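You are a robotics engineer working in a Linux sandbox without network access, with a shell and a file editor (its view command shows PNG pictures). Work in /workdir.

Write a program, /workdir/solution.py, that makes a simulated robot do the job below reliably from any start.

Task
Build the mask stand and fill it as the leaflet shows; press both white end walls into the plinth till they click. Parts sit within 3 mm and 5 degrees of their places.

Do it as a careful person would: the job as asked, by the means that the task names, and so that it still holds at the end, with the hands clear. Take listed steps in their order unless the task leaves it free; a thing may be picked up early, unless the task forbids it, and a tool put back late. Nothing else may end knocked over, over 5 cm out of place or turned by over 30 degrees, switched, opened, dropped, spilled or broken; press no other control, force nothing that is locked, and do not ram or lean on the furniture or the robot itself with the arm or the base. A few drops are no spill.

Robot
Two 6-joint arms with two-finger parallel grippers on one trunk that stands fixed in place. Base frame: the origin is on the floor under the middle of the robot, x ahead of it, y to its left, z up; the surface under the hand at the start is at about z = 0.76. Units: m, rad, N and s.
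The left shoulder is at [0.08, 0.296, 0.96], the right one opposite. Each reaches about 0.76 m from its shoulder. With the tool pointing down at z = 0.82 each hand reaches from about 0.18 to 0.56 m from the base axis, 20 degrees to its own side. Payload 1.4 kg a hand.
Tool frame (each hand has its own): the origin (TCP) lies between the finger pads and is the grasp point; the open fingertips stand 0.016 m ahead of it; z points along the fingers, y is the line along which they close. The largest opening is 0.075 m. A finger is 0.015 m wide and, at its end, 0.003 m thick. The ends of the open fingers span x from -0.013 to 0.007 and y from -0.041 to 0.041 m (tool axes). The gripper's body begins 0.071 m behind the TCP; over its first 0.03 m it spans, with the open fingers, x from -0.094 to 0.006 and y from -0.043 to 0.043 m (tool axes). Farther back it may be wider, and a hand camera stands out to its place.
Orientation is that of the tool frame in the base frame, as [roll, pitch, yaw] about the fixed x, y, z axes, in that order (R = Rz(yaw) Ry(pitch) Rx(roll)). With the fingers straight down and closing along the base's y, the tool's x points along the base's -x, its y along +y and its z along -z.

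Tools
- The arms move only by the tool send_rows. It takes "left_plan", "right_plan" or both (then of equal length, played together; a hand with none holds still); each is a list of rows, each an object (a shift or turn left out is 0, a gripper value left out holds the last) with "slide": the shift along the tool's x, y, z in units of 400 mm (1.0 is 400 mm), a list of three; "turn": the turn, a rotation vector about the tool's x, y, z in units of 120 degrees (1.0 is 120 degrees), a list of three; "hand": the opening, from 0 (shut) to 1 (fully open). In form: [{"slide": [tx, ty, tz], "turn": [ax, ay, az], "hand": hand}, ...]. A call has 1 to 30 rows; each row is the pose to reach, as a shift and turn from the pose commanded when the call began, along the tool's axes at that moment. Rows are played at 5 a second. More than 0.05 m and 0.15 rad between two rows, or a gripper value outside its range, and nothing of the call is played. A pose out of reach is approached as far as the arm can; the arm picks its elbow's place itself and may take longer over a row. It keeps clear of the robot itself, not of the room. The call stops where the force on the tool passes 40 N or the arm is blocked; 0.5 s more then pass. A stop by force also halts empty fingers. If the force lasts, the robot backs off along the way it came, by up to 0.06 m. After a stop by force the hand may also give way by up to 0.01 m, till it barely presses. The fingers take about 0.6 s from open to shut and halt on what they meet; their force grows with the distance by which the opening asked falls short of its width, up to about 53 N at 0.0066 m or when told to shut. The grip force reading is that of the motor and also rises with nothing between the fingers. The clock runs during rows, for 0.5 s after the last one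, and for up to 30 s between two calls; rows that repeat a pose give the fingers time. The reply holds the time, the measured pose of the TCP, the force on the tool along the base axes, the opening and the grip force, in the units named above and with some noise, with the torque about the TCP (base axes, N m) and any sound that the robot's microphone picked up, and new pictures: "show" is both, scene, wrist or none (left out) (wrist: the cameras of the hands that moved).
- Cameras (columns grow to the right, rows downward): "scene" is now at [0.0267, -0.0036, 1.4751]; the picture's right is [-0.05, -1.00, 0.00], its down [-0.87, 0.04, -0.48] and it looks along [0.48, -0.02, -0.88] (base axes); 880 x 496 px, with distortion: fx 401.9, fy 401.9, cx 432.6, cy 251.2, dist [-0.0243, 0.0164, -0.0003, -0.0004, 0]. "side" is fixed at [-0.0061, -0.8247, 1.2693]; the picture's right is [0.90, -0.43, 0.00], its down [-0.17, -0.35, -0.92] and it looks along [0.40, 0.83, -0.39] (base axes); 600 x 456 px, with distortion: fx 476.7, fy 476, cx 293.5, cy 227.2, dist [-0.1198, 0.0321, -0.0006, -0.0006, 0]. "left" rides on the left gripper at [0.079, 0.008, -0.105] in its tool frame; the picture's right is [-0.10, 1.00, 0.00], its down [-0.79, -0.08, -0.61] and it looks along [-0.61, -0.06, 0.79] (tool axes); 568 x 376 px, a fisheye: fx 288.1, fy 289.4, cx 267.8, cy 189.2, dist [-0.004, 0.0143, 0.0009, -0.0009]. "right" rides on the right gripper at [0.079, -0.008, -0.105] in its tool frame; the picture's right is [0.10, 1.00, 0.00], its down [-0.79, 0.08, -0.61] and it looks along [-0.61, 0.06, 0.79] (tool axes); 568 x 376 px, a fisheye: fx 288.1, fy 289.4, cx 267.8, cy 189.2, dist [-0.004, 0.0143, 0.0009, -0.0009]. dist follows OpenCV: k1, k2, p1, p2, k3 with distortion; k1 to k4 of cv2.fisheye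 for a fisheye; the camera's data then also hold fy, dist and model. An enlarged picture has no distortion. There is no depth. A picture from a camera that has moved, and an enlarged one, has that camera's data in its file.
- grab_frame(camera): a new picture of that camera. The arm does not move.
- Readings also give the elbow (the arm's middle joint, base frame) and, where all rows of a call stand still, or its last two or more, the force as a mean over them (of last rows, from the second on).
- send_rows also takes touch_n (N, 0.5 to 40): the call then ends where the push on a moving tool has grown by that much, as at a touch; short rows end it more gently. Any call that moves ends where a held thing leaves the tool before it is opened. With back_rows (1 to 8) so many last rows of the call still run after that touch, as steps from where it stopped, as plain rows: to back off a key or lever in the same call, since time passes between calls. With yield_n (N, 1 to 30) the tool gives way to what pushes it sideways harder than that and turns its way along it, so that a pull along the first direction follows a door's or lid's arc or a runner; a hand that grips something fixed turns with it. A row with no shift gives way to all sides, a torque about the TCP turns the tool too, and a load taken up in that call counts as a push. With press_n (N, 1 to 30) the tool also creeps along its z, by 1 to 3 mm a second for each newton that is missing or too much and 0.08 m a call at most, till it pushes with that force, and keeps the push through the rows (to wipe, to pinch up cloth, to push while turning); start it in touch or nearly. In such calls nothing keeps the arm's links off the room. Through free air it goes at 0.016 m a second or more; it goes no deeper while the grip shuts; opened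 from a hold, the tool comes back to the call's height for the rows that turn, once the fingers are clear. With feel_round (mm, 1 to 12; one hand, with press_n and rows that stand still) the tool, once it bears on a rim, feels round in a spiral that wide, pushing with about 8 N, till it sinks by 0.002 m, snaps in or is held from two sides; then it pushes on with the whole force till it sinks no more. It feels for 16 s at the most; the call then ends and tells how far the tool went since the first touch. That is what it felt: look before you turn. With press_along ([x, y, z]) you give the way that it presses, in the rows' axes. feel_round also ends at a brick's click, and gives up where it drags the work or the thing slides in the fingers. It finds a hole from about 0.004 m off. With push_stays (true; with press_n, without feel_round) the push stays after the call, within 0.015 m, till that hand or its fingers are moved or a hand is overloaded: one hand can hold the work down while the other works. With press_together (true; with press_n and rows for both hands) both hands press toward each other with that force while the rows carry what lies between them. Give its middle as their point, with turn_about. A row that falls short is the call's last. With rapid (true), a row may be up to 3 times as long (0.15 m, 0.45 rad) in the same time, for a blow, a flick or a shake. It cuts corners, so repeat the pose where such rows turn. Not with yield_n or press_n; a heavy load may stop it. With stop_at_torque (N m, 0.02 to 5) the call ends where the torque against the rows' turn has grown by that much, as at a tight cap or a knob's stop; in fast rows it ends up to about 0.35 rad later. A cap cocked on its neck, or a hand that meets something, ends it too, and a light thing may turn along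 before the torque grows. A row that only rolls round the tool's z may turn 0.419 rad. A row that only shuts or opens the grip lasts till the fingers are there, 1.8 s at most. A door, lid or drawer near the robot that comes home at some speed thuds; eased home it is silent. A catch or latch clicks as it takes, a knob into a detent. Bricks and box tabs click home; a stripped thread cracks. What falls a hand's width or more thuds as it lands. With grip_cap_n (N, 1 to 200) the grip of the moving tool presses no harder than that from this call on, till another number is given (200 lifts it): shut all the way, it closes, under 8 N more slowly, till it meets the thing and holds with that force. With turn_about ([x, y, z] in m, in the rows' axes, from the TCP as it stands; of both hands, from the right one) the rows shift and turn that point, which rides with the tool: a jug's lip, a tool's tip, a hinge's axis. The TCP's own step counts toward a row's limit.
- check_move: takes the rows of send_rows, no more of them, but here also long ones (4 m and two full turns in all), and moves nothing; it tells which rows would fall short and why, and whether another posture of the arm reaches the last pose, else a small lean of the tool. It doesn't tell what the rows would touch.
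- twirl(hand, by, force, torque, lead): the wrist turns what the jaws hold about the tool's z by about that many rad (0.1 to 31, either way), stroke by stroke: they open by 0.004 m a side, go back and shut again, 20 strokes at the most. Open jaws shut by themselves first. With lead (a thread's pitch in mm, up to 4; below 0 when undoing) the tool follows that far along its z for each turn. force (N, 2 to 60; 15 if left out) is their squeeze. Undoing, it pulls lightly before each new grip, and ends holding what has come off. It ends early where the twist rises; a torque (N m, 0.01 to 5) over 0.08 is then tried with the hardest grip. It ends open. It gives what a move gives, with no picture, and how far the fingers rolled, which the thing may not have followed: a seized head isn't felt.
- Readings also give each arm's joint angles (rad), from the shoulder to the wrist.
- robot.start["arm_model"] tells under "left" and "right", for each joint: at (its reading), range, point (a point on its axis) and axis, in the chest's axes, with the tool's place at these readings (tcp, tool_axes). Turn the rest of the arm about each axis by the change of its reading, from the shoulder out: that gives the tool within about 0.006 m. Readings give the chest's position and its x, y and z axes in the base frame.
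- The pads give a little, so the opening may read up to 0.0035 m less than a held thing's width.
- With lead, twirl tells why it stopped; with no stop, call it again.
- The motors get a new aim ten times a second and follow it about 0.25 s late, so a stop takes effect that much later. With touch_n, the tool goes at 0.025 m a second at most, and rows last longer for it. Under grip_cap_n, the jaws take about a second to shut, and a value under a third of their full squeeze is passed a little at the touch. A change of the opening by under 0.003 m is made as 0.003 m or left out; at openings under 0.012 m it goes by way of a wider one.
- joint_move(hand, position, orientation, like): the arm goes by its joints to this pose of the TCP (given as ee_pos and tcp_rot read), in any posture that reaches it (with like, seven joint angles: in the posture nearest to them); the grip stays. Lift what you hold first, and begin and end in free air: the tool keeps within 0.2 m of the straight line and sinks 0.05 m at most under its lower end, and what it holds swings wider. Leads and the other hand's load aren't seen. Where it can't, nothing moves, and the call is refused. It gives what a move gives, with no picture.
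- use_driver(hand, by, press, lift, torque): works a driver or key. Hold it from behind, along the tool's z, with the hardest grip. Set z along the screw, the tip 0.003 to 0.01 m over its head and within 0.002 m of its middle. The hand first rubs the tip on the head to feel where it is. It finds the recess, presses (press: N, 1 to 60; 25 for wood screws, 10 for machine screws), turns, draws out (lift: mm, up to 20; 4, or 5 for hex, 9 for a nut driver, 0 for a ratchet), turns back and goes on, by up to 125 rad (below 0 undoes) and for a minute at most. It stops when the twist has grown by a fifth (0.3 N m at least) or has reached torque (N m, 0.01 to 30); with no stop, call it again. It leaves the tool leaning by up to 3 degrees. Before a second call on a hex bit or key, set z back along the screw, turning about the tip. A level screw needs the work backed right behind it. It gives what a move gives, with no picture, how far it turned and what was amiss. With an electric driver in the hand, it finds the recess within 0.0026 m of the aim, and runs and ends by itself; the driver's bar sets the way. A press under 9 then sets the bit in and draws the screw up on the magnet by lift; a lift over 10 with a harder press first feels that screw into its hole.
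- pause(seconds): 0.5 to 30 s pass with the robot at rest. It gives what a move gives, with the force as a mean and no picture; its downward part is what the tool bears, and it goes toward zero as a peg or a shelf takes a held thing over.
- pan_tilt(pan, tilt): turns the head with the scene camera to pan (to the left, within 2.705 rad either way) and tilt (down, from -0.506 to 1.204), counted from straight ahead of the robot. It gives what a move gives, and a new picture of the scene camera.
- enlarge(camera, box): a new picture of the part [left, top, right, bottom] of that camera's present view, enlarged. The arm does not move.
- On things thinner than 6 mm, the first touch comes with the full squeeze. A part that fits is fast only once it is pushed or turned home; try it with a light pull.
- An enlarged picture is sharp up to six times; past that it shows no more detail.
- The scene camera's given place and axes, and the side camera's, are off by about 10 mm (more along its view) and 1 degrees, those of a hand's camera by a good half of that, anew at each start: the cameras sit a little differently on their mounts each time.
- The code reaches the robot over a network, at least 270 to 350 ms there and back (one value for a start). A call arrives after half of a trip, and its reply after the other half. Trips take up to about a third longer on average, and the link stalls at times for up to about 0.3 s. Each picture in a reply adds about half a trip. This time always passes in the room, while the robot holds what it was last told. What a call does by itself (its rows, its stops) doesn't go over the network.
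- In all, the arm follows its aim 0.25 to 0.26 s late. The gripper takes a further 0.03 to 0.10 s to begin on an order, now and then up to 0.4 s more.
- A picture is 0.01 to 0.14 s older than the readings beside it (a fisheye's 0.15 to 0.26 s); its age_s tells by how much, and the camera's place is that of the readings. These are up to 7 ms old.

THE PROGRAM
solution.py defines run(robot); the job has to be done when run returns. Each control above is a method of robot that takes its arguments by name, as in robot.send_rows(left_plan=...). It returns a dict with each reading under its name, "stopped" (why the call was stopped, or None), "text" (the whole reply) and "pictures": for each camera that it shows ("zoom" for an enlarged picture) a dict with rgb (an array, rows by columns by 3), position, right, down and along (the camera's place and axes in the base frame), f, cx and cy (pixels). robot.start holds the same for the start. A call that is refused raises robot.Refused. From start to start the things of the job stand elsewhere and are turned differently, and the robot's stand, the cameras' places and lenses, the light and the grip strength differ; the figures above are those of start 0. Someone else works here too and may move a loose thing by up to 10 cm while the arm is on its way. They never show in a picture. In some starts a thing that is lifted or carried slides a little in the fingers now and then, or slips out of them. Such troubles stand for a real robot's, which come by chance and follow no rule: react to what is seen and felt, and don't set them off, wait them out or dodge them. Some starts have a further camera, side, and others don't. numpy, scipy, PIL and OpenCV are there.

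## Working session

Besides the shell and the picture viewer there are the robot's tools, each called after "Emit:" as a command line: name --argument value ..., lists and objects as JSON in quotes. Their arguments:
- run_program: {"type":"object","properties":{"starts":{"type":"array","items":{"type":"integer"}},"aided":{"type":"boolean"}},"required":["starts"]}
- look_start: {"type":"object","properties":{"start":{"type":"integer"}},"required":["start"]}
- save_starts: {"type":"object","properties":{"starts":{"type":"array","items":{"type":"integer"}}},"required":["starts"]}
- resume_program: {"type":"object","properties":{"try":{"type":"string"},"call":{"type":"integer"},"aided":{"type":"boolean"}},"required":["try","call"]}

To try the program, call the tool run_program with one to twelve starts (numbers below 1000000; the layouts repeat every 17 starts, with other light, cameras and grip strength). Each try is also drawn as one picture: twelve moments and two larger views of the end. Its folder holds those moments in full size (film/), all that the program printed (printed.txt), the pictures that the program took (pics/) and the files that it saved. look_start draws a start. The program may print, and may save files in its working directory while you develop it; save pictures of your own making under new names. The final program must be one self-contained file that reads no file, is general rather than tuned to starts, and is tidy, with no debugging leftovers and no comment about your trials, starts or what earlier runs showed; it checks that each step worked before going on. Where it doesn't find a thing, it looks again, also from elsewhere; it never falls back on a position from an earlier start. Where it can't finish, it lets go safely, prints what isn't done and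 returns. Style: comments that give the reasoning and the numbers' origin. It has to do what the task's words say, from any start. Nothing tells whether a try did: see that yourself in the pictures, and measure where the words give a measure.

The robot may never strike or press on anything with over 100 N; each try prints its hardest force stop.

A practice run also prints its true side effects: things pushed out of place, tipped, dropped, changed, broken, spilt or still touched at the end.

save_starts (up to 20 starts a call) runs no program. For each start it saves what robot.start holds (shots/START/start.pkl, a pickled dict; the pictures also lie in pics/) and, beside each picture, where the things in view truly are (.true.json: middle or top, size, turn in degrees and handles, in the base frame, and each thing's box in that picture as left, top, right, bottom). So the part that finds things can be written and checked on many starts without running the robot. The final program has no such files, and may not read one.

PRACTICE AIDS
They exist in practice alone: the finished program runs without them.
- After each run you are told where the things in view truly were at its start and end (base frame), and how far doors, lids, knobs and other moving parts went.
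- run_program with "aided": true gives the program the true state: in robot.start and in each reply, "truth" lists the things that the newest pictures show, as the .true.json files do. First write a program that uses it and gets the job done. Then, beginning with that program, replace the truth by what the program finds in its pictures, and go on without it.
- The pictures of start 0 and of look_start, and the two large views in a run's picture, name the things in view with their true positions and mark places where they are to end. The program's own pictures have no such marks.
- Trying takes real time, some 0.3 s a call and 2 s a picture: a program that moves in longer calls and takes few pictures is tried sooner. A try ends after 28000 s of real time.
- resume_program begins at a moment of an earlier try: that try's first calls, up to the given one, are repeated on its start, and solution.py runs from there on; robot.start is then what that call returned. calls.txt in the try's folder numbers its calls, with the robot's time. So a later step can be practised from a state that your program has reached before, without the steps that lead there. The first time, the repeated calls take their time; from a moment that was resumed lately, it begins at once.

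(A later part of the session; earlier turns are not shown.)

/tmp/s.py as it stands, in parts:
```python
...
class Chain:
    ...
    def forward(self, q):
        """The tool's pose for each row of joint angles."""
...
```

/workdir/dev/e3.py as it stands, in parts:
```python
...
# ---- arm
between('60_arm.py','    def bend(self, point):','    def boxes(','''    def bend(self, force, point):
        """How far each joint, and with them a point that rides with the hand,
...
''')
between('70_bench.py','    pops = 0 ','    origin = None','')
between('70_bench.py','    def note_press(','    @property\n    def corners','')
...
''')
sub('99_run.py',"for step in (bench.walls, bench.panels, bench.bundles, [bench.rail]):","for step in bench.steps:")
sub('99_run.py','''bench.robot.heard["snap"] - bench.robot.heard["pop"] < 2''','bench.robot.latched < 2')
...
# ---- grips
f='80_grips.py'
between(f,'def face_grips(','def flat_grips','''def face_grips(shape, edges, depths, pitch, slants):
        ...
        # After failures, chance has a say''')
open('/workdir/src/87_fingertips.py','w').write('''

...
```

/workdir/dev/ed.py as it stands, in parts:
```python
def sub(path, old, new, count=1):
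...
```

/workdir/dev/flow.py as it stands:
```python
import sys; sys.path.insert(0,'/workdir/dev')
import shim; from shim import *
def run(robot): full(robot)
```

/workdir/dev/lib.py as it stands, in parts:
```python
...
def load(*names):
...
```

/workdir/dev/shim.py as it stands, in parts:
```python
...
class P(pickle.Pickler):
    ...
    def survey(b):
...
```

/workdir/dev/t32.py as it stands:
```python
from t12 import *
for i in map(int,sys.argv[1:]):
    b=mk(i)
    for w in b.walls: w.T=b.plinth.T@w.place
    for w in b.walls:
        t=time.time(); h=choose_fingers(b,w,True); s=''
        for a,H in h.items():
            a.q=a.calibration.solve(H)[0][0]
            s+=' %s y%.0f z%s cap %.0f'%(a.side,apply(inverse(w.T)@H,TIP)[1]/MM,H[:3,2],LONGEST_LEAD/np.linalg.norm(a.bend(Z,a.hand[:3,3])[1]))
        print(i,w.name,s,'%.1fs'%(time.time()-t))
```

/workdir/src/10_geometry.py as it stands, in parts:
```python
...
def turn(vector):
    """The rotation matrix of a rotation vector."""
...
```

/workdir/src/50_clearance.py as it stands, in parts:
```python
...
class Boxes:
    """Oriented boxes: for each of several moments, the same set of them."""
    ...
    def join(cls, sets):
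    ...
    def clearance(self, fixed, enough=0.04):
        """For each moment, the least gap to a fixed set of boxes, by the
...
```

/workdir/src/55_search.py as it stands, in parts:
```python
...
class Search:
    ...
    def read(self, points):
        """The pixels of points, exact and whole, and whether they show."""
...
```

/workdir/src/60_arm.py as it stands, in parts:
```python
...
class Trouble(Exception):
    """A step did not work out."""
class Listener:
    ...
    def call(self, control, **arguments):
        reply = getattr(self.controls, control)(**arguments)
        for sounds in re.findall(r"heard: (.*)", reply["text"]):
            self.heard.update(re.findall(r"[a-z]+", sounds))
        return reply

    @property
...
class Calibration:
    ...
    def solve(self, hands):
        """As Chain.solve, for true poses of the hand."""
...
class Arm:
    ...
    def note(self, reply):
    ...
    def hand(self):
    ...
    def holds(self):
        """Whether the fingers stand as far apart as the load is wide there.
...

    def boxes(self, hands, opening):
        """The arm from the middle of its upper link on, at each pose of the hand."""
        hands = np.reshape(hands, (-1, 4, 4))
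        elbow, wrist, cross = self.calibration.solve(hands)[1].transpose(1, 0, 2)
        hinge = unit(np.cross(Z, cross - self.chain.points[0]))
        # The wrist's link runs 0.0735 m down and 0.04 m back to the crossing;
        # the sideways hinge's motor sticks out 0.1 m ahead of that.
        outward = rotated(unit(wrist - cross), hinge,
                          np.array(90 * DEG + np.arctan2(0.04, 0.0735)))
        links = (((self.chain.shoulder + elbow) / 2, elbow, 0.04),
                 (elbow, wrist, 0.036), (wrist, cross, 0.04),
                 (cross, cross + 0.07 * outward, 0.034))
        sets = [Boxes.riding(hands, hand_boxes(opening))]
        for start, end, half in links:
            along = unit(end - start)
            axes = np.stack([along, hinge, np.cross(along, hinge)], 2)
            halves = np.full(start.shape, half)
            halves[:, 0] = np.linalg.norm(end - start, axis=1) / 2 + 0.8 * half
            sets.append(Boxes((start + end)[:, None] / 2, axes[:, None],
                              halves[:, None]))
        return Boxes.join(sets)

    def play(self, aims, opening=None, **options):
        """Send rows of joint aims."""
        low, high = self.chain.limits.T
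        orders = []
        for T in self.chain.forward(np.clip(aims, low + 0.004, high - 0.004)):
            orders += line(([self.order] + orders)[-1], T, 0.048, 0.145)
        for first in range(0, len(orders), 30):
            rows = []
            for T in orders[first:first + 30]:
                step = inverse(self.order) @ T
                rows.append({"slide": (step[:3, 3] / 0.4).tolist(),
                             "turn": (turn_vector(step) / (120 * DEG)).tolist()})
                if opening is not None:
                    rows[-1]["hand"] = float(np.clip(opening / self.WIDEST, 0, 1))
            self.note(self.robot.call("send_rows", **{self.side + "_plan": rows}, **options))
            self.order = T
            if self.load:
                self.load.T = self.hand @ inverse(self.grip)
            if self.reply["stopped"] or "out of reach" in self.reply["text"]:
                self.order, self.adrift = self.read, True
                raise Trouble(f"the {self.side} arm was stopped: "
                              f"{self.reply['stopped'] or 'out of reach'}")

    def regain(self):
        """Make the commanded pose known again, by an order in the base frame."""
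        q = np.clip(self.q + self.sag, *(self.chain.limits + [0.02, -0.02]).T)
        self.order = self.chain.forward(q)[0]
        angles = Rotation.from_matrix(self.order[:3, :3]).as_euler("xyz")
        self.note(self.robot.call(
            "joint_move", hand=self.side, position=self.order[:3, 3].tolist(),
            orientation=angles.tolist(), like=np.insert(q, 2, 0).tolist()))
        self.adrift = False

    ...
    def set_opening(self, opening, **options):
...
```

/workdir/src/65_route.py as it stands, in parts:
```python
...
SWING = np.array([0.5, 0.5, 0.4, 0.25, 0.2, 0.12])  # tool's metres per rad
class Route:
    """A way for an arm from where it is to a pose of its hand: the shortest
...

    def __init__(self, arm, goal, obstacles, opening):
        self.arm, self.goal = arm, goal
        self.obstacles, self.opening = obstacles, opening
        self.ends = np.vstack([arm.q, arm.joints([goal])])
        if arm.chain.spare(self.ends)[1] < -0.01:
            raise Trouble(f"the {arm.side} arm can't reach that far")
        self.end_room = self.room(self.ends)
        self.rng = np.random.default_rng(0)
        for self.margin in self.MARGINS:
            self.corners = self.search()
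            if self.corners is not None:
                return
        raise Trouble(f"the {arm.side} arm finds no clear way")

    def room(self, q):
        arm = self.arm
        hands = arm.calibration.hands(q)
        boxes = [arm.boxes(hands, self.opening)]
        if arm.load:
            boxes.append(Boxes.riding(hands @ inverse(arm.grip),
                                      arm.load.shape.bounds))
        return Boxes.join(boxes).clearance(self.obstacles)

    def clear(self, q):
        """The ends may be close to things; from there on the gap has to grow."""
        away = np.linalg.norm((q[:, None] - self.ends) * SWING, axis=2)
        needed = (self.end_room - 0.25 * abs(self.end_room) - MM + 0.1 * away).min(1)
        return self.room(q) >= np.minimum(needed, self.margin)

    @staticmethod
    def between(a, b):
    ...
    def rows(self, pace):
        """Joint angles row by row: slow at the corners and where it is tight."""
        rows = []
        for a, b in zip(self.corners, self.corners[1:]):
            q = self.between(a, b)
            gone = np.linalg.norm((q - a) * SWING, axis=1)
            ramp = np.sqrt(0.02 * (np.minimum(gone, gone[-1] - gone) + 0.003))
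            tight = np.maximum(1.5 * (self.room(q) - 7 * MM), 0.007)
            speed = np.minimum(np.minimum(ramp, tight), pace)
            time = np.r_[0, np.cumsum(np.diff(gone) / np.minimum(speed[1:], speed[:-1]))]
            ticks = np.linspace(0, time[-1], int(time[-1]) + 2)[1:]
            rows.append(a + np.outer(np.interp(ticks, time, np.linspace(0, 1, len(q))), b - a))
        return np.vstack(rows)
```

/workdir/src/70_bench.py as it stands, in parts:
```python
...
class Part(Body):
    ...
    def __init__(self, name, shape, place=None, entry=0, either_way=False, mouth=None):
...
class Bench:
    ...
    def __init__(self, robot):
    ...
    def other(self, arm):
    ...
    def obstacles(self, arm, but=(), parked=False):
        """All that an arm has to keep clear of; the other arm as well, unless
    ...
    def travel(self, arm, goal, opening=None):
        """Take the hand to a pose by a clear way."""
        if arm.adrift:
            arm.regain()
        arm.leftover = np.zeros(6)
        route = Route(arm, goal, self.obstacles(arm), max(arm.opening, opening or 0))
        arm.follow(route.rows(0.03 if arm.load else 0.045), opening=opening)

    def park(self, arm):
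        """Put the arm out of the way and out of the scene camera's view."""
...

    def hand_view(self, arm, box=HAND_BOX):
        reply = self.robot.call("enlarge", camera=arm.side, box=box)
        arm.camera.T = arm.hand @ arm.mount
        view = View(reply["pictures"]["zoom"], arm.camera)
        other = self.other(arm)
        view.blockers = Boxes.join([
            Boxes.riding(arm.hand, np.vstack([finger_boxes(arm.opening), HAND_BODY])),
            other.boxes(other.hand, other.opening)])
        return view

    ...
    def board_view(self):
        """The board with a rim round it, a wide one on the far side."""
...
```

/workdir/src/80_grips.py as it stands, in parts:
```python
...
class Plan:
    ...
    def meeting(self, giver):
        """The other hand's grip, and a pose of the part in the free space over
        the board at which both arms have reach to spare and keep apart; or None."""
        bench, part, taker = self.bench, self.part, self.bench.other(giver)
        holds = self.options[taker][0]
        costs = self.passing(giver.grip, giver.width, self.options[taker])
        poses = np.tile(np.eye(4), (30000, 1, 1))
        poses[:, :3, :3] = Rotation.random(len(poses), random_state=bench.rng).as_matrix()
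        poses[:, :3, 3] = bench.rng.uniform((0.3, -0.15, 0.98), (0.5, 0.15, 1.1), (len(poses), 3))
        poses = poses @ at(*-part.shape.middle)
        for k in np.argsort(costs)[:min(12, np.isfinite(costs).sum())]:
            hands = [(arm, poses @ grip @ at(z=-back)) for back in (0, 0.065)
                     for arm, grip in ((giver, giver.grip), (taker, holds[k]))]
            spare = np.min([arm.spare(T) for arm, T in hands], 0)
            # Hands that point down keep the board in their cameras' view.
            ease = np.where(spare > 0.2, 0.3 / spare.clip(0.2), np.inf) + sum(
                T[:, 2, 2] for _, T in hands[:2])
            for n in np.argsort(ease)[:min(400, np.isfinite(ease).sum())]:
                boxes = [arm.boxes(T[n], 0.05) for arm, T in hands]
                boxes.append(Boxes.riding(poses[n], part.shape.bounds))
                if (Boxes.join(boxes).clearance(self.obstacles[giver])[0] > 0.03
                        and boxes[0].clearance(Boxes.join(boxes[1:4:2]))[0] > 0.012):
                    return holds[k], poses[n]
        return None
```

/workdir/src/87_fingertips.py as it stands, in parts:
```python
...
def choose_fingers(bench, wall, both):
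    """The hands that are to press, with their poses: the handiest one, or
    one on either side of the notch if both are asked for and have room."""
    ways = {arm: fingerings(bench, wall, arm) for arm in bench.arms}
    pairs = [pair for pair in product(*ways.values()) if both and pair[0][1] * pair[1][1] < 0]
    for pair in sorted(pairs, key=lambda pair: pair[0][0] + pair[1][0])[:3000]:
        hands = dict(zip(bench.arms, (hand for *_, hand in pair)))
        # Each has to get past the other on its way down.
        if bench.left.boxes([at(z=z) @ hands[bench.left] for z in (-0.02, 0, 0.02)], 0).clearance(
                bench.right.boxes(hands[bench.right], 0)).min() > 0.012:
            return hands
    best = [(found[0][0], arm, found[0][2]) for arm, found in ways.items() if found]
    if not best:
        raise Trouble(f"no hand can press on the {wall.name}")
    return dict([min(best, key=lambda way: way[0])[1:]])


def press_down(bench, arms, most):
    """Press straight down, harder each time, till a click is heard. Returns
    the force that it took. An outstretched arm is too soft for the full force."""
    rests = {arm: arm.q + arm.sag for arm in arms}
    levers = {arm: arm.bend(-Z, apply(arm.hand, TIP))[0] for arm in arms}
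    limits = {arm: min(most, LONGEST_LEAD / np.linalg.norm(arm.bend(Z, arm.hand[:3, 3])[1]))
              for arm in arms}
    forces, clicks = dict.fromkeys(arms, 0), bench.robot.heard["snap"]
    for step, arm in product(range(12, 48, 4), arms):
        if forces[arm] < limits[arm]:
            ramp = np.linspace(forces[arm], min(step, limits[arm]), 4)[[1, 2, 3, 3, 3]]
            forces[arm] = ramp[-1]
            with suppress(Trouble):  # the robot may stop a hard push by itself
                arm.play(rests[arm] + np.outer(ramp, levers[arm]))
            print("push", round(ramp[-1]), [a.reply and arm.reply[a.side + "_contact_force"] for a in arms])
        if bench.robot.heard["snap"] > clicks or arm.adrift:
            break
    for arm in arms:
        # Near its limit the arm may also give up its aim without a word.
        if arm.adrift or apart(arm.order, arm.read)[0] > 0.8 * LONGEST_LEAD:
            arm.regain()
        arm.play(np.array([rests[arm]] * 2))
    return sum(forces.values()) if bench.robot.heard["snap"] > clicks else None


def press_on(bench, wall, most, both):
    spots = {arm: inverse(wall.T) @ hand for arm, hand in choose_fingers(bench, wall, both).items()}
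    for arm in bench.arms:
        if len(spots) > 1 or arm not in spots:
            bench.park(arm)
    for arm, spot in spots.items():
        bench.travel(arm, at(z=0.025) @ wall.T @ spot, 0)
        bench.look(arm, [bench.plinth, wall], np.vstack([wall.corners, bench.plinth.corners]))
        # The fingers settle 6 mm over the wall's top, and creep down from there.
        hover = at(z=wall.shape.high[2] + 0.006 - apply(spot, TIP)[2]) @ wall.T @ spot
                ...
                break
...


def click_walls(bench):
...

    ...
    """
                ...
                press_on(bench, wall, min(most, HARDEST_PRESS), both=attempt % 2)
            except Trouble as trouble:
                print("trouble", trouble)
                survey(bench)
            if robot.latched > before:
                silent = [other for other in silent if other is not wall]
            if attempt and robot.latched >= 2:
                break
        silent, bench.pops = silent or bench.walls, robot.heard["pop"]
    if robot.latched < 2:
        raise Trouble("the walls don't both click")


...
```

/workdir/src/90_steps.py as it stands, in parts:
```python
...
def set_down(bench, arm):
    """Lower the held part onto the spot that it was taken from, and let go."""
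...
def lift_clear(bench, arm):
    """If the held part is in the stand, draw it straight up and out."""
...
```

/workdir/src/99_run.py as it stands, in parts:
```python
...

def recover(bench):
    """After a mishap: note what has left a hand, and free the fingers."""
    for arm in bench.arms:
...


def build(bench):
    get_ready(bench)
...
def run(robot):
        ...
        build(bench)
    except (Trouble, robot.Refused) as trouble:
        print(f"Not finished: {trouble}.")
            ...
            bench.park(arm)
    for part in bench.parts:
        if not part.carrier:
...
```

```bash
cd /workdir/dev; cat > /tmp/e1.py <<'EOF'
from ed import *
sub('60_arm.py','''        reply = getattr(self.controls, control)(**arguments)
''','''        try:
            reply = getattr(self.controls, control)(**arguments)
        except self.controls.Refused as refusal:
            raise Trouble(f"{control} was refused ({refusal})") from refusal
''')
sub('60_arm.py','''    def boxes(self, hands, opening):
        """The arm from the middle of its upper link on, at each pose of the hand."""
        hands = np.reshape(hands, (-1, 4, 4))
        elbow, wrist, cross = self.calibration.solve(hands)[1].transpose(1, 0, 2)
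''','''    def boxes(self, hands, opening, as_read=False):
        """The arm from the middle of its upper link on, at each pose of the
        hand: where it truly is, or else where its readings put it."""
        hands = np.reshape(hands, (-1, 4, 4))
        q, links = self.calibration.solve(hands)
        if as_read:
            hands = self.chain.forward(q)
            links = self.chain.solve(hands)[1]
        elbow, wrist, cross = links.transpose(1, 0, 2)
''')
sub('60_arm.py','''    def play(self, aims''','''    def gap_to(self, hands, other, there, opening):
        """The least gap to the other arm with its hand there. The robot's own
        guard goes by the readings, and stops the arms where these boxes
        overlap by about 10 mm; so that gap counts too."""
        return min(self.boxes(hands, opening, as_read).clearance(
            other.boxes(there, opening, as_read)).min() + 0.01 * as_read
            for as_read in (False, True))

    def play(self, aims''')
sub('60_arm.py','''        """Make the commanded pose known again, by an order in the base frame."""''',
'''        """Make the commanded pose known again, by an order in the base frame.
        That is refused next to the other arm; the guess has to do there."""''')
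sub('60_arm.py','''        self.note(self.robot.call(
            "joint_move", hand=self.side, position=self.order[:3, 3].tolist(),
            orientation=angles.tolist(), like=np.insert(q, 2, 0).tolist()))
        self.adrift = False
''','''        with suppress(Trouble):
            self.note(self.robot.call(
                "joint_move", hand=self.side, position=self.order[:3, 3].tolist(),
                orientation=angles.tolist(), like=np.insert(q, 2, 0).tolist()))
            self.adrift = False
''')
sub('65_route.py','''    def __init__(self, arm, goal, obstacles, opening):
        self.arm, self.goal = arm, goal
        self.obstacles, self.opening = obstacles, opening
''','''    def __init__(self, arm, other, goal, obstacles, opening):
        self.arm, self.goal = arm, goal
        self.obstacles, self.opening = obstacles, opening
        self.guarded = other.boxes(other.hand, other.opening, as_read=True)
''')
sub('65_route.py','''    def room(self, q):
        arm = self.arm
''','''    def room(self, q):
        """For each posture, the gap to all obstacles, and the gap between the
        arms as the robot's guard sees it."""
        arm = self.arm
''')
sub('65_route.py','''        return Boxes.join(boxes).clearance(self.obstacles)
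''','''        return np.c_[Boxes.join(boxes).clearance(self.obstacles),
                     arm.boxes(hands, self.opening, as_read=True).clearance(self.guarded)]
''')
sub('65_route.py','''        away = np.linalg.norm((q[:, None] - self.ends) * SWING, axis=2)
''','''        away = np.linalg.norm((q[:, None] - self.ends) * SWING, axis=2, keepdims=True)
''')
sub('65_route.py','''        return self.room(q) >= np.minimum(needed, self.margin)
''','''        return (self.room(q) >= np.minimum(needed, (self.margin, 5 * MM))).all(1)
''')
sub('65_route.py','(self.room(q) - 7 * MM)','(self.room(q)[:, 0] - 7 * MM)')
sub('70_bench.py','''        route = Route(arm, goal, self.obstacles(arm), max(arm.opening, opening or 0))
''','''        route = Route(arm, self.other(arm), goal, self.obstacles(arm),
                      max(arm.opening, opening or 0))
''')
sub('70_bench.py','''    def hand_view(self''','''    def park_both(self):
        """An arm that the other one hems in gets a second turn."""
        with suppress(Trouble):
            self.park(self.left)
        self.park(self.right)
        self.park(self.left)

    def hand_view(self''')
sub('80_grips.py','''                        and boxes[0].clearance(Boxes.join(boxes[1:4:2]))[0] > 0.012):''',
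'''                        and taker.gap_to([T[n] for _, T in hands[1::2]],
                                         giver, hands[0][1][n], 0.05) > 0.012):''')
sub('85_survey.py','''    for arm in bench.arms:
        bench.park(arm)
    find_board''','''    bench.park_both()
    find_board''')
sub('85_survey.py','''    for arm in bench.arms:
        bench.park(arm)
    view = bench.board_view()
    drop_stale''','''    bench.park_both()
    view = bench.board_view()
    drop_stale''')
sub('87_fingertips.py','''        # Each has to get past the other on its way down.
        if bench.left.boxes([at(z=z) @ hands[bench.left] for z in (-0.02, 0, 0.02)], 0).clearance(
                bench.right.boxes(hands[bench.right], 0)).min() > 0.012:
''','''        # Each has to get past the other on its way down, and so has its aim.
        passing = [at(z=z) @ hands[bench.left] for z in np.linspace(-0.05, 0.05, 5)]
        if bench.left.gap_to(passing, bench.right, hands[bench.right], 0) > 0.02:
''')
sub('87_fingertips.py','''                print("trouble", trouble)
                survey(bench)
''','''                print("trouble", trouble)
                with suppress(Trouble):
                    survey(bench)
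''')
between('99_run.py','def recover','def build','''def recover(bench, arm):
    """After a mishap: note if the load has left the hand, and free the fingers."""
    arm.note(bench.robot.call("pause", seconds=1.0))
    if arm.adrift:
        arm.regain()
    if arm.load and not arm.holds():
        arm.load.T, arm.load = None, None
    if not arm.load:
        arm.set_opening(min(arm.opening + 0.012, arm.WIDEST))
    elif bench.plinth.T is not None:
        lift_clear(bench, arm)


''')
sub('99_run.py','''                recover(bench)
''','''                for arm in bench.arms:
                    with suppress(Trouble):
                        recover(bench, arm)
''')
between('99_run.py','    except (Trouble, robot.Refused) as','    for part in bench.parts','''    except Trouble as trouble:
        print(f"Not finished: {trouble}.")
    for arm in bench.arms:
        with suppress(Trouble):
            if arm.load:
                bench.travel(arm, at(z=0.025) @ arm.load.origin @ arm.grip)
                set_down(bench, arm)
    with suppress(Trouble):
        bench.park_both()
''')
EOF
python3 - <<'EOF'
import sys; sys.path.insert(0,'/workdir/dev')
exec(open('/tmp/e1.py').read())
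EOF
sed -n 80,140p shim.py; cat t12.py | head -50; time python3 t32.py 0 1 3 4 8 9 11 15
```

```text
        H=shifted(b.plinth.T@spin(Y,-25*DEG)@DOWN,[-.08,y,.19]); b.travel(a,H,.075)
        v=b.hand_view(a); m=a.mount; print('mount',b.calibrate_mount(a,v),fmt(gap(m,a.mount)))
        b.look(a,[b.plinth])
        if a is b.left: b.park(a)
    return b
def brief(n=3000):
    """keep the console short; everything goes to log.txt"""
    import builtins; f=open('log.txt','w'); real=builtins.print
    def p(*a,**k):
        real(*a,file=f,flush=True)
        if a and str(a[0]).startswith(('#','Not ')): real(*[str(x)[:90] for x in a])
    builtins.print=p
def begin(robot):
    """fresh boot, or the checkpoint named in dev/resume.txt when resumed"""
    brief()
    if robot.start['time']==0: return boot(robot)
    return restore('/workdir/runs/'+open('/workdir/dev/resume.txt').read().strip(),Rec(robot))
def full(robot):
    """the real run(), logged; a resumed try goes on from the checkpoint in dev/resume.txt"""
    brief(); rec=Rec(robot); real=lib.survey; t0=time.time()
    def survey(b):
        save(b,'%03d'%rec.n); print('== t=%.0f'%rec.last['time'],[p.name for p in b.parts if not p.carrier][:1]); real(b)
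    lib.survey=survey
    if robot.start['time']>0:
        b=restore('/workdir/runs/'+open('/workdir/dev/resume.txt').read().strip(),rec); b.panels[1].mouth=.106; lib.Bench.__init__=lambda s,r:s.__dict__.update(b.__dict__); lib.get_ready=lambda b:None
    try: lib.run(rec)
    finally: print('# end t=%.0f real=%.0f calls=%d'%(rec.last['time'],time.time()-t0,rec.n))
from shim import *
def mk(i):
    class R: 
        start=pickle.load(open(f'/workdir/shots/{i}/start.pkl','rb')); Refused=Exception
    b=Bench(R()); from_truth(b,i); return b
def desc(G,p):
    z=G[:3,2]
    if abs(G[0,1])<.7: return 'flat%s y%.0f sl%.0f'%('Y' if abs(G[1,1])>.7 else 'Z',G[1,3]/MM,np.degrees(np.arccos(abs(z[0]))))
    return 'y%.0f d%.0f sl%.0f'%(G[1,3]/MM,(p.shape.high[2]-G[2,3])/MM,np.degrees(np.arctan2(z[1],-z[2])))
def one(i):
    b=mk(i); out=[]; t=time.time(); cost=[]; lib.print=lambda *a:cost.append(a[-1])
    for p in b.parts:
        g=b.plinth.T@p.place
        if p.T[2,2]<.9 and p in b.bundles: out.append('lying')
        else:
          try:
            pl=Plan(b,p); arm,grips,hold,lean=pl.first_grip(); s=arm.side[0]+cost[-1]
            for _ in range(2):
                if grips.width==pl.fine.width and pl.placing(arm,hold[None]).min()<np.inf: break
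                s+=' '+desc(hold,p)+(' lean%d'%lean if lean else '')
                arm.grip,arm.width=hold,grips.width; hold,M=pl.meeting(arm) or (hold,None); s+='' if M is not None else ' NOMEET'; arm=b.other(arm); grips=pl.fine; lean=0; s+=' > '+arm.side[0]+' '+desc(hold,p)
            out.append(s)
          except Trouble as e: out.append(str(e)[:14])
        p.T=g
    return '%d '%i+' | '.join(out)+' %.0fs'%(time.time()-t)
if __name__=='__main__':
    from multiprocessing import Pool
    print('\n'.join(Pool(4).map(one,map(int,sys.argv[1:]),1)))
0 left wall  left y28 z[-0.   -0.5  -0.87] cap 33 right y-28 z[ 0.    0.5  -0.87] cap 26 21.0s
0 right wall  left y28 z[ 0.25 -0.26 -0.93] cap 24 right y-28 z[ 0.    0.5  -0.87] cap 33 14.2s
1 left wall  left y-28 z[-0.   -0.26 -0.97] cap 45 right y28 z[ 0.5  -0.   -0.87] cap 26 11.1s
1 right wall  left y28 z[-0.   -0.5  -0.87] cap 20 right y-28 z[ 0.    0.5  -0.87] cap 38 13.8s
3 left wall  left y-28 z[-0.   -0.26 -0.97] cap 50 right y28 z[ 0.48  0.26 -0.84] cap 20 9.7s
3 right wall  left y-28 z[-0.   -0.5  -0.87] cap 24 right y28 z[ 0.    0.5  -0.87] cap 33 17.4s
4 left wall  left y-28 z[ 0.22 -0.5  -0.84] cap 27 right y28 z[ 0.22  0.5  -0.84] cap 17 3.6s
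4 right wall  left y28 z[ 0.22 -0.5  -0.84] cap 18 right y-28 z[ 0.22  0.5  -0.84] cap 25 4.2s
8 left wall  left y-28 z[-0.   -0.5  -0.87] cap 28 right y28 z[ 0.    0.5  -0.87] cap 25 11.9s
8 right wall  left y28 z[ 0.22 -0.5  -0.84] cap 15 right y-28 z[ 0.    0.5  -0.87] cap 30 2.4s
9 left wall  left y28 z[-0.   -0.5  -0.87] cap 24 right y-28 z[ 0.    0.5  -0.87] cap 29 11.9s
9 right wall  left y28 z[ 0.22 -0.5  -0.84] cap 14 right y-28 z[ 0.22  0.5  -0.84] cap 36 1.1s
11 left wall  left y-28 z[ 0.22 -0.5  -0.84] cap 22 right y28 z[ 0.22  0.5  -0.84] cap 20 8.4s
11 right wall  left y28 z[ 0.22 -0.5  -0.84] cap 15 right y-28 z[ 0.    0.5  -0.87] cap 27 0.7s
15 left wall  left y-28 z[-0.   -0.5  -0.87] cap 27 right y28 z[ 0.22  0.5  -0.84] cap 15 0.7s
15 right wall  left y28 z[ 0.22 -0.5  -0.84] cap 20 right y-28 z[ 0.22  0.5  -0.84] cap 23 8.3s
real	2m21.401s
user	2m20.433s
sys	0m0.245s
```

```bash
cd /workdir; cp dev/flow.py solution.py
```

```text
(no output)
```

Emit:
run_program --starts '[68,72,73,76,77,79,80,83,84]'

```text
start 68: the program ran to its end; ended at 729 s after 246 calls; force stops 0; side effects: none; picture: runs/041_start68/film.png
truly, at the start (base frame, m): green panel middle [0.25, 0.218, 0.794], turned -90.0 degrees; orange panel middle [0.305, 0.217, 0.8], turned -90.0 degrees; blue panel middle [0.36, 0.217, 0.806], turned -90.0 degrees; yellow mask bundle middle [0.453, 0.19, 0.813], turned -103.0 degrees; blue mask bundle middle [0.566, 0.182, 0.776], turned -90.0 degrees; header rail middle [0.511, -0.326, 0.793], turned -16.0 degrees; grooved end wall middle [0.305, -0.21, 0.836], turned -90.0 degrees; grooved end wall middle [0.321, -0.294, 0.836], turned -87.0 degrees; mask stand plinth middle [0.325, -0.03, 0.782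], turned -90.0 degrees; grey parts board middle [0.365, -0.02, 0.773], turned -90.0 degrees; wet wipe pack middle [0.284, 0.488, 0.785], turned -40.0 degrees; wet wipe pack middle [0.452, 0.509, 0.836], turned -7.0 degrees; travel wipe sachet middle [0.303, 0.538, 0.815], turned -78.0 degrees; wet wipe pack middle [0.364, 0.559, 0.785], turned -37.0 degrees; wet wipe pack middle [0.558, 0.462, 0.785], turned -4.0 degrees; wet wipe pack middle [0.542, 0.565, 0.876], turned -88.0 degrees
truly, at the end (base frame, m): green panel middle [0.25, 0.218, 0.794], turned -90.0 degrees; orange panel middle [0.305, 0.217, 0.8], turned -90.0 degrees; blue panel middle [0.36, 0.217, 0.806], turned -90.0 degrees; yellow mask bundle middle [0.453, 0.19, 0.813], turned -103.0 degrees; blue mask bundle middle [0.566, 0.182, 0.776], turned -90.0 degrees; header rail middle [0.511, -0.326, 0.793], turned -16.0 degrees; grooved end wall middle [0.324, 0.068, 0.845], turned -90.0 degrees; grooved end wall middle [0.325, -0.128, 0.844], turned -90.0 degrees; travel wipe sachet middle [0.303, 0.538, 0.815], turned -78.0 degrees; wet wipe pack middle [0.284, 0.488, 0.785], turned -40.0 degrees; wet wipe pack middle [0.452, 0.509, 0.836], turned -7.0 degrees; wet wipe pack middle [0.364, 0.559, 0.785], turned -37.0 degrees; wet wipe pack middle [0.447, 0.648, 0.834], turned -165.0 degrees; travel wipe sachet middle [0.233, 0.666, 0.766], turned -126.0 degrees; wet wipe pack middle [0.542, 0.565, 0.876], turned -88.0 degrees; travel wipe sachet middle [0.253, 0.697, 0.778], turned -114.0 degrees
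truly, parts that move: kitchen scale tare button slides from 0 (shut) to 2 (open) mm: -0 at the start, -0 to -0 on the way, -0 at the end
Not finished: the walls don't both click.
Not done: the blue panel is not in its place.
Not done: the orange panel is not in its place.
Not done: the green panel is not in its place.
Not done: the yellow bundle is not in its place.
Not done: the blue bundle is not in its place.
Not done: the header rail is not in its place.
Not done: not both walls were heard to click and stay so.
# end t=729 real=904 calls=246

start 72: the program ran to its end; ended at 1394 s after 525 calls; force stops 0; side effects: none; picture: runs/041_start72/film.png
truly, at the start (base frame, m): green panel middle [0.4, 0.267, 0.794], turned -90.0 degrees; orange panel middle [0.455, 0.267, 0.8], turned -90.0 degrees; blue panel middle [0.51, 0.267, 0.806], turned -90.0 degrees; yellow mask bundle middle [0.573, 0.265, 0.813], turned -90.0 degrees; blue mask bundle middle [0.653, 0.167, 0.817], turned 68.0 degrees; header rail middle [0.361, -0.144, 0.793], turned 91.0 degrees; grooved end wall middle [0.455, -0.16, 0.836], turned -90.0 degrees; grooved end wall middle [0.455, -0.245, 0.836], turned -90.0 degrees; mask stand plinth middle [0.475, 0.02, 0.782], turned -90.0 degrees; wet wipe pack middle [0.434, 0.538, 0.785], turned -40.0 degrees; grey parts board middle [0.515, 0.03, 0.773], turned -90.0 degrees; travel wipe sachet middle [0.453, 0.588, 0.815], turned -78.0 degrees; kitchen scale tare button middle [0.654, -0.505, 0.779], slid to -0.0 (shut 0.0, open 0.002)
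truly, at the end (base frame, m): green panel middle [0.419, 0.021, 0.816], turned -93.0 degrees; orange panel middle [0.465, 0.018, 0.822], turned -93.0 degrees; blue panel middle [0.512, 0.016, 0.828], turned -93.0 degrees; yellow mask bundle middle [0.442, 0.019, 0.835], turned -93.0 degrees; blue mask bundle middle [0.489, 0.018, 0.839], turned -93.0 degrees; header rail middle [0.465, 0.019, 0.911], turned 87.0 degrees; grooved end wall middle [0.46, -0.079, 0.844], turned -93.0 degrees; grooved end wall middle [0.471, 0.116, 0.844], turned -93.0 degrees; wet wipe pack middle [0.434, 0.538, 0.785], turned -40.0 degrees; travel wipe sachet middle [0.453, 0.588, 0.815], turned -78.0 degrees; wet wipe pack middle [0.514, 0.609, 0.785], turned -37.0 degrees; travel wipe sachet middle [0.383, 0.716, 0.766], turned -126.0 degrees; wet wipe pack middle [0.602, 0.559, 0.836], turned -7.0 degrees; travel wipe sachet middle [0.403, 0.747, 0.778], turned -114.0 degrees; wet wipe pack middle [0.597, 0.698, 0.834], turned -165.0 degrees
truly, parts that move: kitchen scale tare button slides from 0 (shut) to 2 (open) mm: -0 at the start, -0 to -0 on the way, -0 at the end
# end t=1393 real=1717 calls=525

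start 73: the program ran to its end; ended at 1507 s after 564 calls; force stops 0; side effects: none; picture: runs/041_start73/film.png
truly, at the start (base frame, m): green panel middle [0.3, 0.217, 0.794], turned -90.0 degrees; orange panel middle [0.355, 0.217, 0.8], turned -90.0 degrees; blue panel middle [0.41, 0.217, 0.806], turned -90.0 degrees; yellow mask bundle middle [0.473, 0.215, 0.813], turned -90.0 degrees; blue mask bundle middle [0.62, 0.171, 0.782], turned -102.0 degrees; header rail middle [0.52, -0.23, 0.793], turned -90.0 degrees; grooved end wall middle [0.355, -0.21, 0.836], turned -90.0 degrees; grooved end wall middle [0.355, -0.295, 0.836], turned -90.0 degrees; mask stand plinth middle [0.375, -0.03, 0.782], turned -90.0 degrees; grey parts board middle [0.415, -0.02, 0.773], turned -90.0 degrees; wet wipe pack middle [0.334, 0.488, 0.785], turned -40.0 degrees; travel wipe sachet middle [0.353, 0.538, 0.815], turned -78.0 degrees; wet wipe pack middle [0.502, 0.509, 0.836], turned -7.0 degrees
truly, at the end (base frame, m): green panel middle [0.328, -0.031, 0.816], turned -90.0 degrees; orange panel middle [0.375, -0.031, 0.822], turned -90.0 degrees; blue panel middle [0.422, -0.031, 0.828], turned -90.0 degrees; yellow mask bundle middle [0.351, -0.03, 0.835], turned -90.0 degrees; blue mask bundle middle [0.398, -0.032, 0.839], turned -90.0 degrees; header rail middle [0.375, -0.03, 0.911], turned -90.0 degrees; grooved end wall middle [0.374, -0.128, 0.844], turned -90.0 degrees; grooved end wall middle [0.375, 0.068, 0.844], turned -90.0 degrees; travel wipe sachet middle [0.353, 0.538, 0.815], turned -78.0 degrees; wet wipe pack middle [0.334, 0.488, 0.785], turned -40.0 degrees; wet wipe pack middle [0.414, 0.559, 0.785],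 turned -37.0 degrees; wet wipe pack middle [0.502, 0.509, 0.836], turned -7.0 degrees; travel wipe sachet middle [0.283, 0.666, 0.766], turned -126.0 degrees; travel wipe sachet middle [0.303, 0.697, 0.778], turned -114.0 degrees; wet wipe pack middle [0.497, 0.648, 0.834], turned -165.0 degrees; wet wipe pack middle [0.464, 0.656, 0.785], turned -33.0 degrees
truly, parts that move: kitchen scale tare button slides from 0 (shut) to 2 (open) mm: -0 at the start, -0 to -0 on the way, -0 at the end
# end t=1507 real=1734 calls=564

start 76: the program ran to its end; ended at 1501 s after 541 calls; force stops 0; side effects: none; picture: runs/041_start76/film.png
truly, at the start (base frame, m): green panel middle [0.35, 0.167, 0.794], turned -90.0 degrees; orange panel middle [0.405, 0.167, 0.8], turned -90.0 degrees; blue panel middle [0.46, 0.167, 0.806], turned -90.0 degrees; yellow mask bundle middle [0.54, 0.211, 0.813], turned -91.0 degrees; blue mask bundle middle [0.609, 0.068, 0.817], turned -106.0 degrees; header rail middle [0.653, -0.268, 0.766], turned 87.0 degrees; grooved end wall middle [0.405, -0.26, 0.836], turned -90.0 degrees; grooved end wall middle [0.405, -0.345, 0.836], turned -90.0 degrees; travel wipe sachet middle [0.403, 0.488, 0.815], turned -78.0 degrees; wet wipe pack middle [0.384, 0.438, 0.785], turned -40.0 degrees; mask stand plinth middle [0.425, -0.08, 0.782], turned -90.0 degrees; travel wipe sachet middle [0.333, 0.616, 0.766], turned -126.0 degrees; grey parts board middle [0.465, -0.07, 0.773], turned -90.0 degrees; wet wipe pack middle [0.464, 0.509, 0.785], turned -37.0 degrees; travel wipe sachet middle [0.353, 0.647, 0.778], turned -114.0 degrees; wet wipe pack middle [0.552, 0.459, 0.836], turned -7.0 degrees
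truly, at the end (base frame, m): green panel middle [0.378, -0.08, 0.816], turned -90.0 degrees; orange panel middle [0.425, -0.08, 0.822], turned -90.0 degrees; blue panel middle [0.472, -0.08, 0.828], turned -90.0 degrees; yellow mask bundle middle [0.402, -0.081, 0.835], turned -90.0 degrees; blue mask bundle middle [0.45, -0.08, 0.839], turned -90.0 degrees; header rail middle [0.425, -0.08, 0.911], turned 90.0 degrees; grooved end wall middle [0.425, -0.178, 0.844], turned -90.0 degrees; grooved end wall middle [0.425, 0.018, 0.844], turned -90.0 degrees; travel wipe sachet middle [0.403, 0.488, 0.815], turned -78.0 degrees; wet wipe pack middle [0.384, 0.438, 0.785], turned -40.0 degrees; travel wipe sachet middle [0.333, 0.616, 0.766], turned -126.0 degrees; travel wipe sachet middle [0.353, 0.647, 0.778], turned -114.0 degrees; wet wipe pack middle [0.464, 0.509, 0.785], turned -37.0 degrees; wet wipe pack middle [0.552, 0.459, 0.836], turned -7.0 degrees; wet wipe pack middle [0.547, 0.598, 0.834], turned -165.0 degrees; wet wipe pack middle [0.514, 0.606, 0.785], turned -33.0 degrees
truly, parts that move: kitchen scale tare button slides from 0 (shut) to 2 (open) mm: -0 at the start, -0 to -0 on the way, -0 at the end
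# end t=1501 real=1844 calls=541

start 77: the program ran to its end; ended at 1485 s after 501 calls; force stops 0; side effects: none; picture: runs/041_start77/film.png
truly, at the start (base frame, m): green panel middle [0.35, 0.117, 0.794], turned -90.0 degrees; orange panel middle [0.405, 0.117, 0.8], turned -90.0 degrees; blue panel middle [0.46, 0.117, 0.806], turned -90.0 degrees; yellow mask bundle middle [0.603, -0.12, 0.813], turned 92.0 degrees; blue mask bundle middle [0.612, 0.089, 0.817], turned 71.0 degrees; header rail middle [0.541, -0.28, 0.793], turned -94.0 degrees; grooved end wall middle [0.405, -0.31, 0.836], turned -90.0 degrees; grooved end wall middle [0.405, -0.395, 0.836], turned -90.0 degrees; travel wipe sachet middle [0.403, 0.438, 0.815], turned -78.0 degrees; wet wipe pack middle [0.384, 0.388, 0.785], turned -40.0 degrees; travel wipe sachet middle [0.333, 0.566, 0.766], turned -126.0 degrees; travel wipe sachet middle [0.353, 0.597, 0.778], turned -114.0 degrees; wet wipe pack middle [0.464, 0.459, 0.785], turned -37.0 degrees; mask stand plinth middle [0.425, -0.13, 0.782], turned -90.0 degrees; grey parts board middle [0.465, -0.12, 0.773], turned -90.0 degrees; wet wipe pack middle [0.552, 0.409, 0.836], turned -7.0 degrees
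truly, at the end (base frame, m): green panel middle [0.373, -0.387, 0.789], turned 180.0 degrees; orange panel middle [0.366, -0.152, 0.823], turned -102.0 degrees; blue panel middle [0.443, -0.151, 0.837], turned -88.0 degrees; yellow mask bundle middle [0.603, -0.12, 0.813], turned 92.0 degrees; blue mask bundle middle [0.612, 0.089, 0.817], turned 71.0 degrees; header rail middle [0.541, -0.28, 0.793], turned -94.0 degrees; grooved end wall middle [0.399, -0.256, 0.847], turned -87.0 degrees; grooved end wall middle [0.386, -0.052, 0.845], turned -87.0 degrees; travel wipe sachet middle [0.403, 0.438, 0.815], turned -78.0 degrees; wet wipe pack middle [0.384, 0.388, 0.785], turned -40.0 degrees; travel wipe sachet middle [0.333, 0.566, 0.766], turned -126.0 degrees; travel wipe sachet middle [0.353, 0.597, 0.778], turned -114.0 degrees; wet wipe pack middle [0.464, 0.459, 0.785], turned -37.0 degrees; wet wipe pack middle [0.552, 0.409, 0.836], turned -7.0 degrees; wet wipe pack middle [0.547, 0.548, 0.834], turned -165.0 degrees; wet wipe pack middle [0.514, 0.556, 0.785], turned -33.0 degrees
truly, parts that move: kitchen scale tare button slides from 0 (shut) to 2 (open) mm: -0 at the start, -0 to -0 on the way, -0 at the end
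Not finished: the right arm finds no clear way.
Not done: the blue panel is not in its place.
Not done: the orange panel is not in its place.
Not done: the green panel is not in its place.
Not done: the yellow bundle is not in its place.
Not done: the blue bundle is not in its place.
Not done: the header rail is not in its place.
Not done: not both walls were heard to click and stay so.
# end t=1485 real=1863 calls=501

start 79: the program ran to its end; ended at 1195 s after 436 calls; force stops 0; side effects: none; picture: runs/041_start79/film.png
truly, at the start (base frame, m): green panel middle [0.4, 0.168, 0.794], turned -90.0 degrees; orange panel middle [0.455, 0.168, 0.8], turned -90.0 degrees; blue panel middle [0.51, 0.168, 0.806], turned -90.0 degrees; yellow mask bundle middle [0.576, 0.219, 0.813], turned 97.0 degrees; blue mask bundle middle [0.637, 0.165, 0.817], turned -90.0 degrees; header rail middle [0.697, -0.184, 0.773], turned 106.0 degrees; grooved end wall middle [0.455, -0.26, 0.836], turned -90.0 degrees; grooved end wall middle [0.455, -0.345, 0.836], turned -90.0 degrees; travel wipe sachet middle [0.453, 0.488, 0.815], turned -78.0 degrees; wet wipe pack middle [0.434, 0.438, 0.785], turned -40.0 degrees; travel wipe sachet middle [0.383, 0.616, 0.766], turned -126.0 degrees; travel wipe sachet middle [0.403, 0.647, 0.778], turned -114.0 degrees; wet wipe pack middle [0.514, 0.509, 0.785], turned -37.0 degrees; wet wipe pack middle [0.602, 0.459, 0.836], turned -7.0 degrees; wet wipe pack middle [0.564, 0.606, 0.785], turned -33.0 degrees; wet wipe pack middle [0.597, 0.598, 0.834], turned -165.0 degrees
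truly, at the end (base frame, m): green panel middle [0.428, -0.079, 0.816], turned -91.0 degrees; orange panel middle [0.476, -0.08, 0.822], turned -90.0 degrees; blue panel middle [0.523, -0.08, 0.828], turned -90.0 degrees; yellow mask bundle middle [0.452, -0.078, 0.835], turned 89.0 degrees; blue mask bundle middle [0.72, 0.172, 0.776], turned -89.0 degrees; header rail middle [0.698, -0.185, 0.773], turned 105.0 degrees; grooved end wall middle [0.475, -0.177, 0.844], turned -91.0 degrees; grooved end wall middle [0.476, 0.019, 0.844], turned -91.0 degrees; travel wipe sachet middle [0.453, 0.488, 0.815], turned -78.0 degrees; wet wipe pack middle [0.434, 0.438, 0.785], turned -40.0 degrees; travel wipe sachet middle [0.383, 0.616, 0.766], turned -126.0 degrees; travel wipe sachet middle [0.403, 0.647, 0.778], turned -114.0 degrees; wet wipe pack middle [0.514, 0.509, 0.785], turned -37.0 degrees; wet wipe pack middle [0.602, 0.459, 0.836], turned -7.0 degrees; wet wipe pack middle [0.597, 0.598, 0.834], turned -165.0 degrees; wet wipe pack middle [0.564, 0.606, 0.785], turned -33.0 degrees
truly, parts that move: kitchen scale tare button slides from 0 (shut) to 2 (open) mm: -0 at the start, -0 to -0 on the way, -0 at the end
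Not finished: no hand can get at the lying blue bundle.
Not done: the blue bundle is not in its place.
Not done: the header rail is not in its place.
# end t=1194 real=1462 calls=436

start 80: the program ran to its end; ended at 1401 s after 490 calls; force stops 0; side effects: none; picture: runs/041_start80/film.png
truly, at the start (base frame, m): green panel middle [0.3, 0.217, 0.794], turned -90.0 degrees; orange panel middle [0.355, 0.217, 0.8], turned -90.0 degrees; blue panel middle [0.41, 0.217, 0.806], turned -90.0 degrees; yellow mask bundle middle [0.612, 0.021, 0.784], turned -91.0 degrees; blue mask bundle middle [0.499, 0.218, 0.817], turned -111.0 degrees; header rail middle [0.607, -0.221, 0.766], turned 85.0 degrees; grooved end wall middle [0.355, -0.21, 0.836], turned -90.0 degrees; grooved end wall middle [0.355, -0.295, 0.836], turned -90.0 degrees; travel wipe sachet middle [0.353, 0.538, 0.815], turned -78.0 degrees; wet wipe pack middle [0.334, 0.488, 0.785], turned -40.0 degrees; wet wipe pack middle [0.414, 0.559, 0.785], turned -37.0 degrees; travel wipe sachet middle [0.283, 0.666, 0.766], turned -126.0 degrees; travel wipe sachet middle [0.303, 0.697, 0.778], turned -114.0 degrees; wet wipe pack middle [0.502, 0.509, 0.836], turned -7.0 degrees; kitchen scale tare button middle [0.554, -0.555, 0.779], slid to -0.0 (shut 0.0, open 0.002); wet wipe pack middle [0.497, 0.648, 0.834], turned -165.0 degrees
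truly, at the end (base frame, m): green panel middle [0.328, -0.03, 0.816], turned -90.0 degrees; orange panel middle [0.375, -0.03, 0.822], turned -90.0 degrees; blue panel middle [0.422, -0.029, 0.828], turned -89.0 degrees; yellow mask bundle middle [0.612, 0.022, 0.783], turned -91.0 degrees; blue mask bundle middle [0.499, 0.218, 0.817], turned -111.0 degrees; header rail middle [0.607, -0.221, 0.766], turned 85.0 degrees; grooved end wall middle [0.375, -0.128, 0.844], turned -90.0 degrees; grooved end wall middle [0.374, 0.068, 0.844], turned -89.0 degrees; travel wipe sachet middle [0.353, 0.538, 0.815], turned -78.0 degrees; wet wipe pack middle [0.334, 0.488, 0.785], turned -40.0 degrees; wet wipe pack middle [0.414, 0.559, 0.785], turned -37.0 degrees; wet wipe pack middle [0.502, 0.509, 0.836], turned -7.0 degrees; travel wipe sachet middle [0.283, 0.666, 0.766], turned -126.0 degrees; travel wipe sachet middle [0.303, 0.697, 0.778], turned -114.0 degrees; wet wipe pack middle [0.497, 0.648, 0.834], turned -165.0 degrees; kitchen scale tare button middle [0.554, -0.555, 0.779], slid to -0.0 (shut 0.0, open 0.002)
truly, parts that move: kitchen scale tare button slides from 0 (shut) to 2 (open) mm: -0 at the start, -0 to -0 on the way, -0 at the end
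Not finished: the walls don't both click.
Not done: the yellow bundle is not in its place.
Not done: the blue bundle is not in its place.
Not done: the header rail is not in its place.
Not done: not both walls were heard to click and stay so.
# end t=1401 real=1607 calls=490

start 83: the program ran to its end; ended at 1317 s after 497 calls; force stops 0; side effects: none; picture: runs/041_start83/film.png
truly, at the start (base frame, m): green panel middle [0.4, 0.317, 0.794], turned -90.0 degrees; orange panel middle [0.455, 0.317, 0.8], turned -90.0 degrees; blue panel middle [0.51, 0.317, 0.806], turned -90.0 degrees; yellow mask bundle middle [0.708, 0.13, 0.789], turned -90.0 degrees; blue mask bundle middle [0.654, 0.405, 0.817], turned -85.0 degrees; header rail middle [0.535, -0.258, 0.793], turned -14.0 degrees; grooved end wall middle [0.455, -0.11, 0.836], turned -90.0 degrees; grooved end wall middle [0.455, -0.195, 0.836], turned -90.0 degrees; mask stand plinth middle [0.475, 0.07, 0.782], turned -90.0 degrees; wet wipe pack middle [0.434, 0.588, 0.785], turned -40.0 degrees; grey parts board middle [0.515, 0.08, 0.773], turned -90.0 degrees; kitchen scale tare button middle [0.654, -0.455, 0.779], slid to -0.0 (shut 0.0, open 0.002); travel wipe sachet middle [0.453, 0.638, 0.815], turned -78.0 degrees; packing card middle [0.6, -0.61, 0.76], turned -86.0 degrees
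truly, at the end (base frame, m): green panel middle [0.424, 0.07, 0.816], turned -89.0 degrees; orange panel middle [0.471, 0.07, 0.822], turned -89.0 degrees; blue panel middle [0.518, 0.071, 0.828], turned -89.0 degrees; yellow mask bundle middle [0.712, 0.131, 0.776], turned -90.0 degrees; blue mask bundle middle [0.493, 0.071, 0.839], turned 91.0 degrees; header rail middle [0.535, -0.258, 0.793], turned -14.0 degrees; grooved end wall middle [0.472, -0.027, 0.844], turned -89.0 degrees; grooved end wall middle [0.47, 0.169, 0.844], turned -89.0 degrees; wet wipe pack middle [0.434, 0.588, 0.785], turned -40.0 degrees; travel wipe sachet middle [0.453, 0.638, 0.815], turned -78.0 degrees; wet wipe pack middle [0.514, 0.659, 0.785], turned -37.0 degrees; travel wipe sachet middle [0.383, 0.766, 0.766], turned -126.0 degrees; wet wipe pack middle [0.602, 0.609, 0.836], turned -7.0 degrees; travel wipe sachet middle [0.403, 0.797, 0.778], turned -114.0 degrees; packing card middle [0.6, -0.61, 0.76], turned -86.0 degrees; kitchen scale tare button middle [0.654, -0.455, 0.779], slid to -0.0 (shut 0.0, open 0.002)
truly, parts that move: kitchen scale tare button slides from 0 (shut) to 2 (open) mm: -0 at the start, -0 to -0 on the way, -0 at the end
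Not finished: no hand can get at the lying yellow bundle.
Not done: the yellow bundle is not in its place.
Not done: the header rail is not in its place.
Not done: not both walls were heard to click and stay so.
# end t=1317 real=1635 calls=497

start 84: the program ran to its end; ended at 1319 s after 484 calls; force stops 0; side effects: none; picture: runs/041_start84/film.png
truly, at the start (base frame, m): green panel middle [0.25, 0.317, 0.794], turned -90.0 degrees; orange panel middle [0.305, 0.317, 0.8], turned -90.0 degrees; blue panel middle [0.36, 0.317, 0.806], turned -90.0 degrees; yellow mask bundle middle [0.423, 0.315, 0.813], turned -90.0 degrees; blue mask bundle middle [0.589, 0.372, 0.782], turned -114.0 degrees; header rail middle [0.562, -0.152, 0.766], turned 82.0 degrees; grooved end wall middle [0.305, -0.11, 0.836], turned -90.0 degrees; grooved end wall middle [0.305, -0.195, 0.836], turned -90.0 degrees; mask stand plinth middle [0.325, 0.07, 0.782], turned -90.0 degrees; grey parts board middle [0.365, 0.08, 0.773], turned -90.0 degrees; wet wipe pack middle [0.284, 0.588, 0.785], turned -40.0 degrees; wet wipe pack middle [0.452, 0.609, 0.836], turned -7.0 degrees; travel wipe sachet middle [0.303, 0.638, 0.815], turned -78.0 degrees; wet wipe pack middle [0.364, 0.659, 0.785], turned -37.0 degrees; wet wipe pack middle [0.558, 0.562, 0.785], turned -4.0 degrees; wet wipe pack middle [0.542, 0.665, 0.876], turned -87.0 degrees
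truly, at the end (base frame, m): green panel middle [0.278, 0.07, 0.816], turned -90.0 degrees; orange panel middle [0.324, 0.07, 0.822], turned -90.0 degrees; blue panel middle [0.372, 0.07, 0.828], turned -90.0 degrees; yellow mask bundle middle [0.3, 0.07, 0.835], turned 90.0 degrees; blue mask bundle middle [0.347, 0.07, 0.839], turned 90.0 degrees; header rail middle [0.325, 0.07, 0.911], turned 90.0 degrees; grooved end wall middle [0.324, 0.168, 0.844], turned -90.0 degrees; grooved end wall middle [0.325, -0.028, 0.844], turned -90.0 degrees; wet wipe pack middle [0.284, 0.588, 0.785], turned -40.0 degrees; travel wipe sachet middle [0.303, 0.638, 0.815], turned -78.0 degrees; wet wipe pack middle [0.452, 0.609, 0.836], turned -7.0 degrees; wet wipe pack middle [0.364, 0.659, 0.785], turned -37.0 degrees; kitchen scale tare button middle [0.504, -0.455, 0.779], slid to -0.0 (shut 0.0, open 0.002); packing card middle [0.45, -0.61, 0.76], turned -86.0 degrees; wet wipe pack middle [0.542, 0.665, 0.876], turned -87.0 degrees; wet wipe pack middle [0.447, 0.748, 0.834], turned -165.0 degrees
truly, parts that move: kitchen scale tare button slides from 0 (shut) to 2 (open) mm: -0 at the start, -0 to -0 on the way, -0 at the end
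# end t=1318 real=1564 calls=484
```

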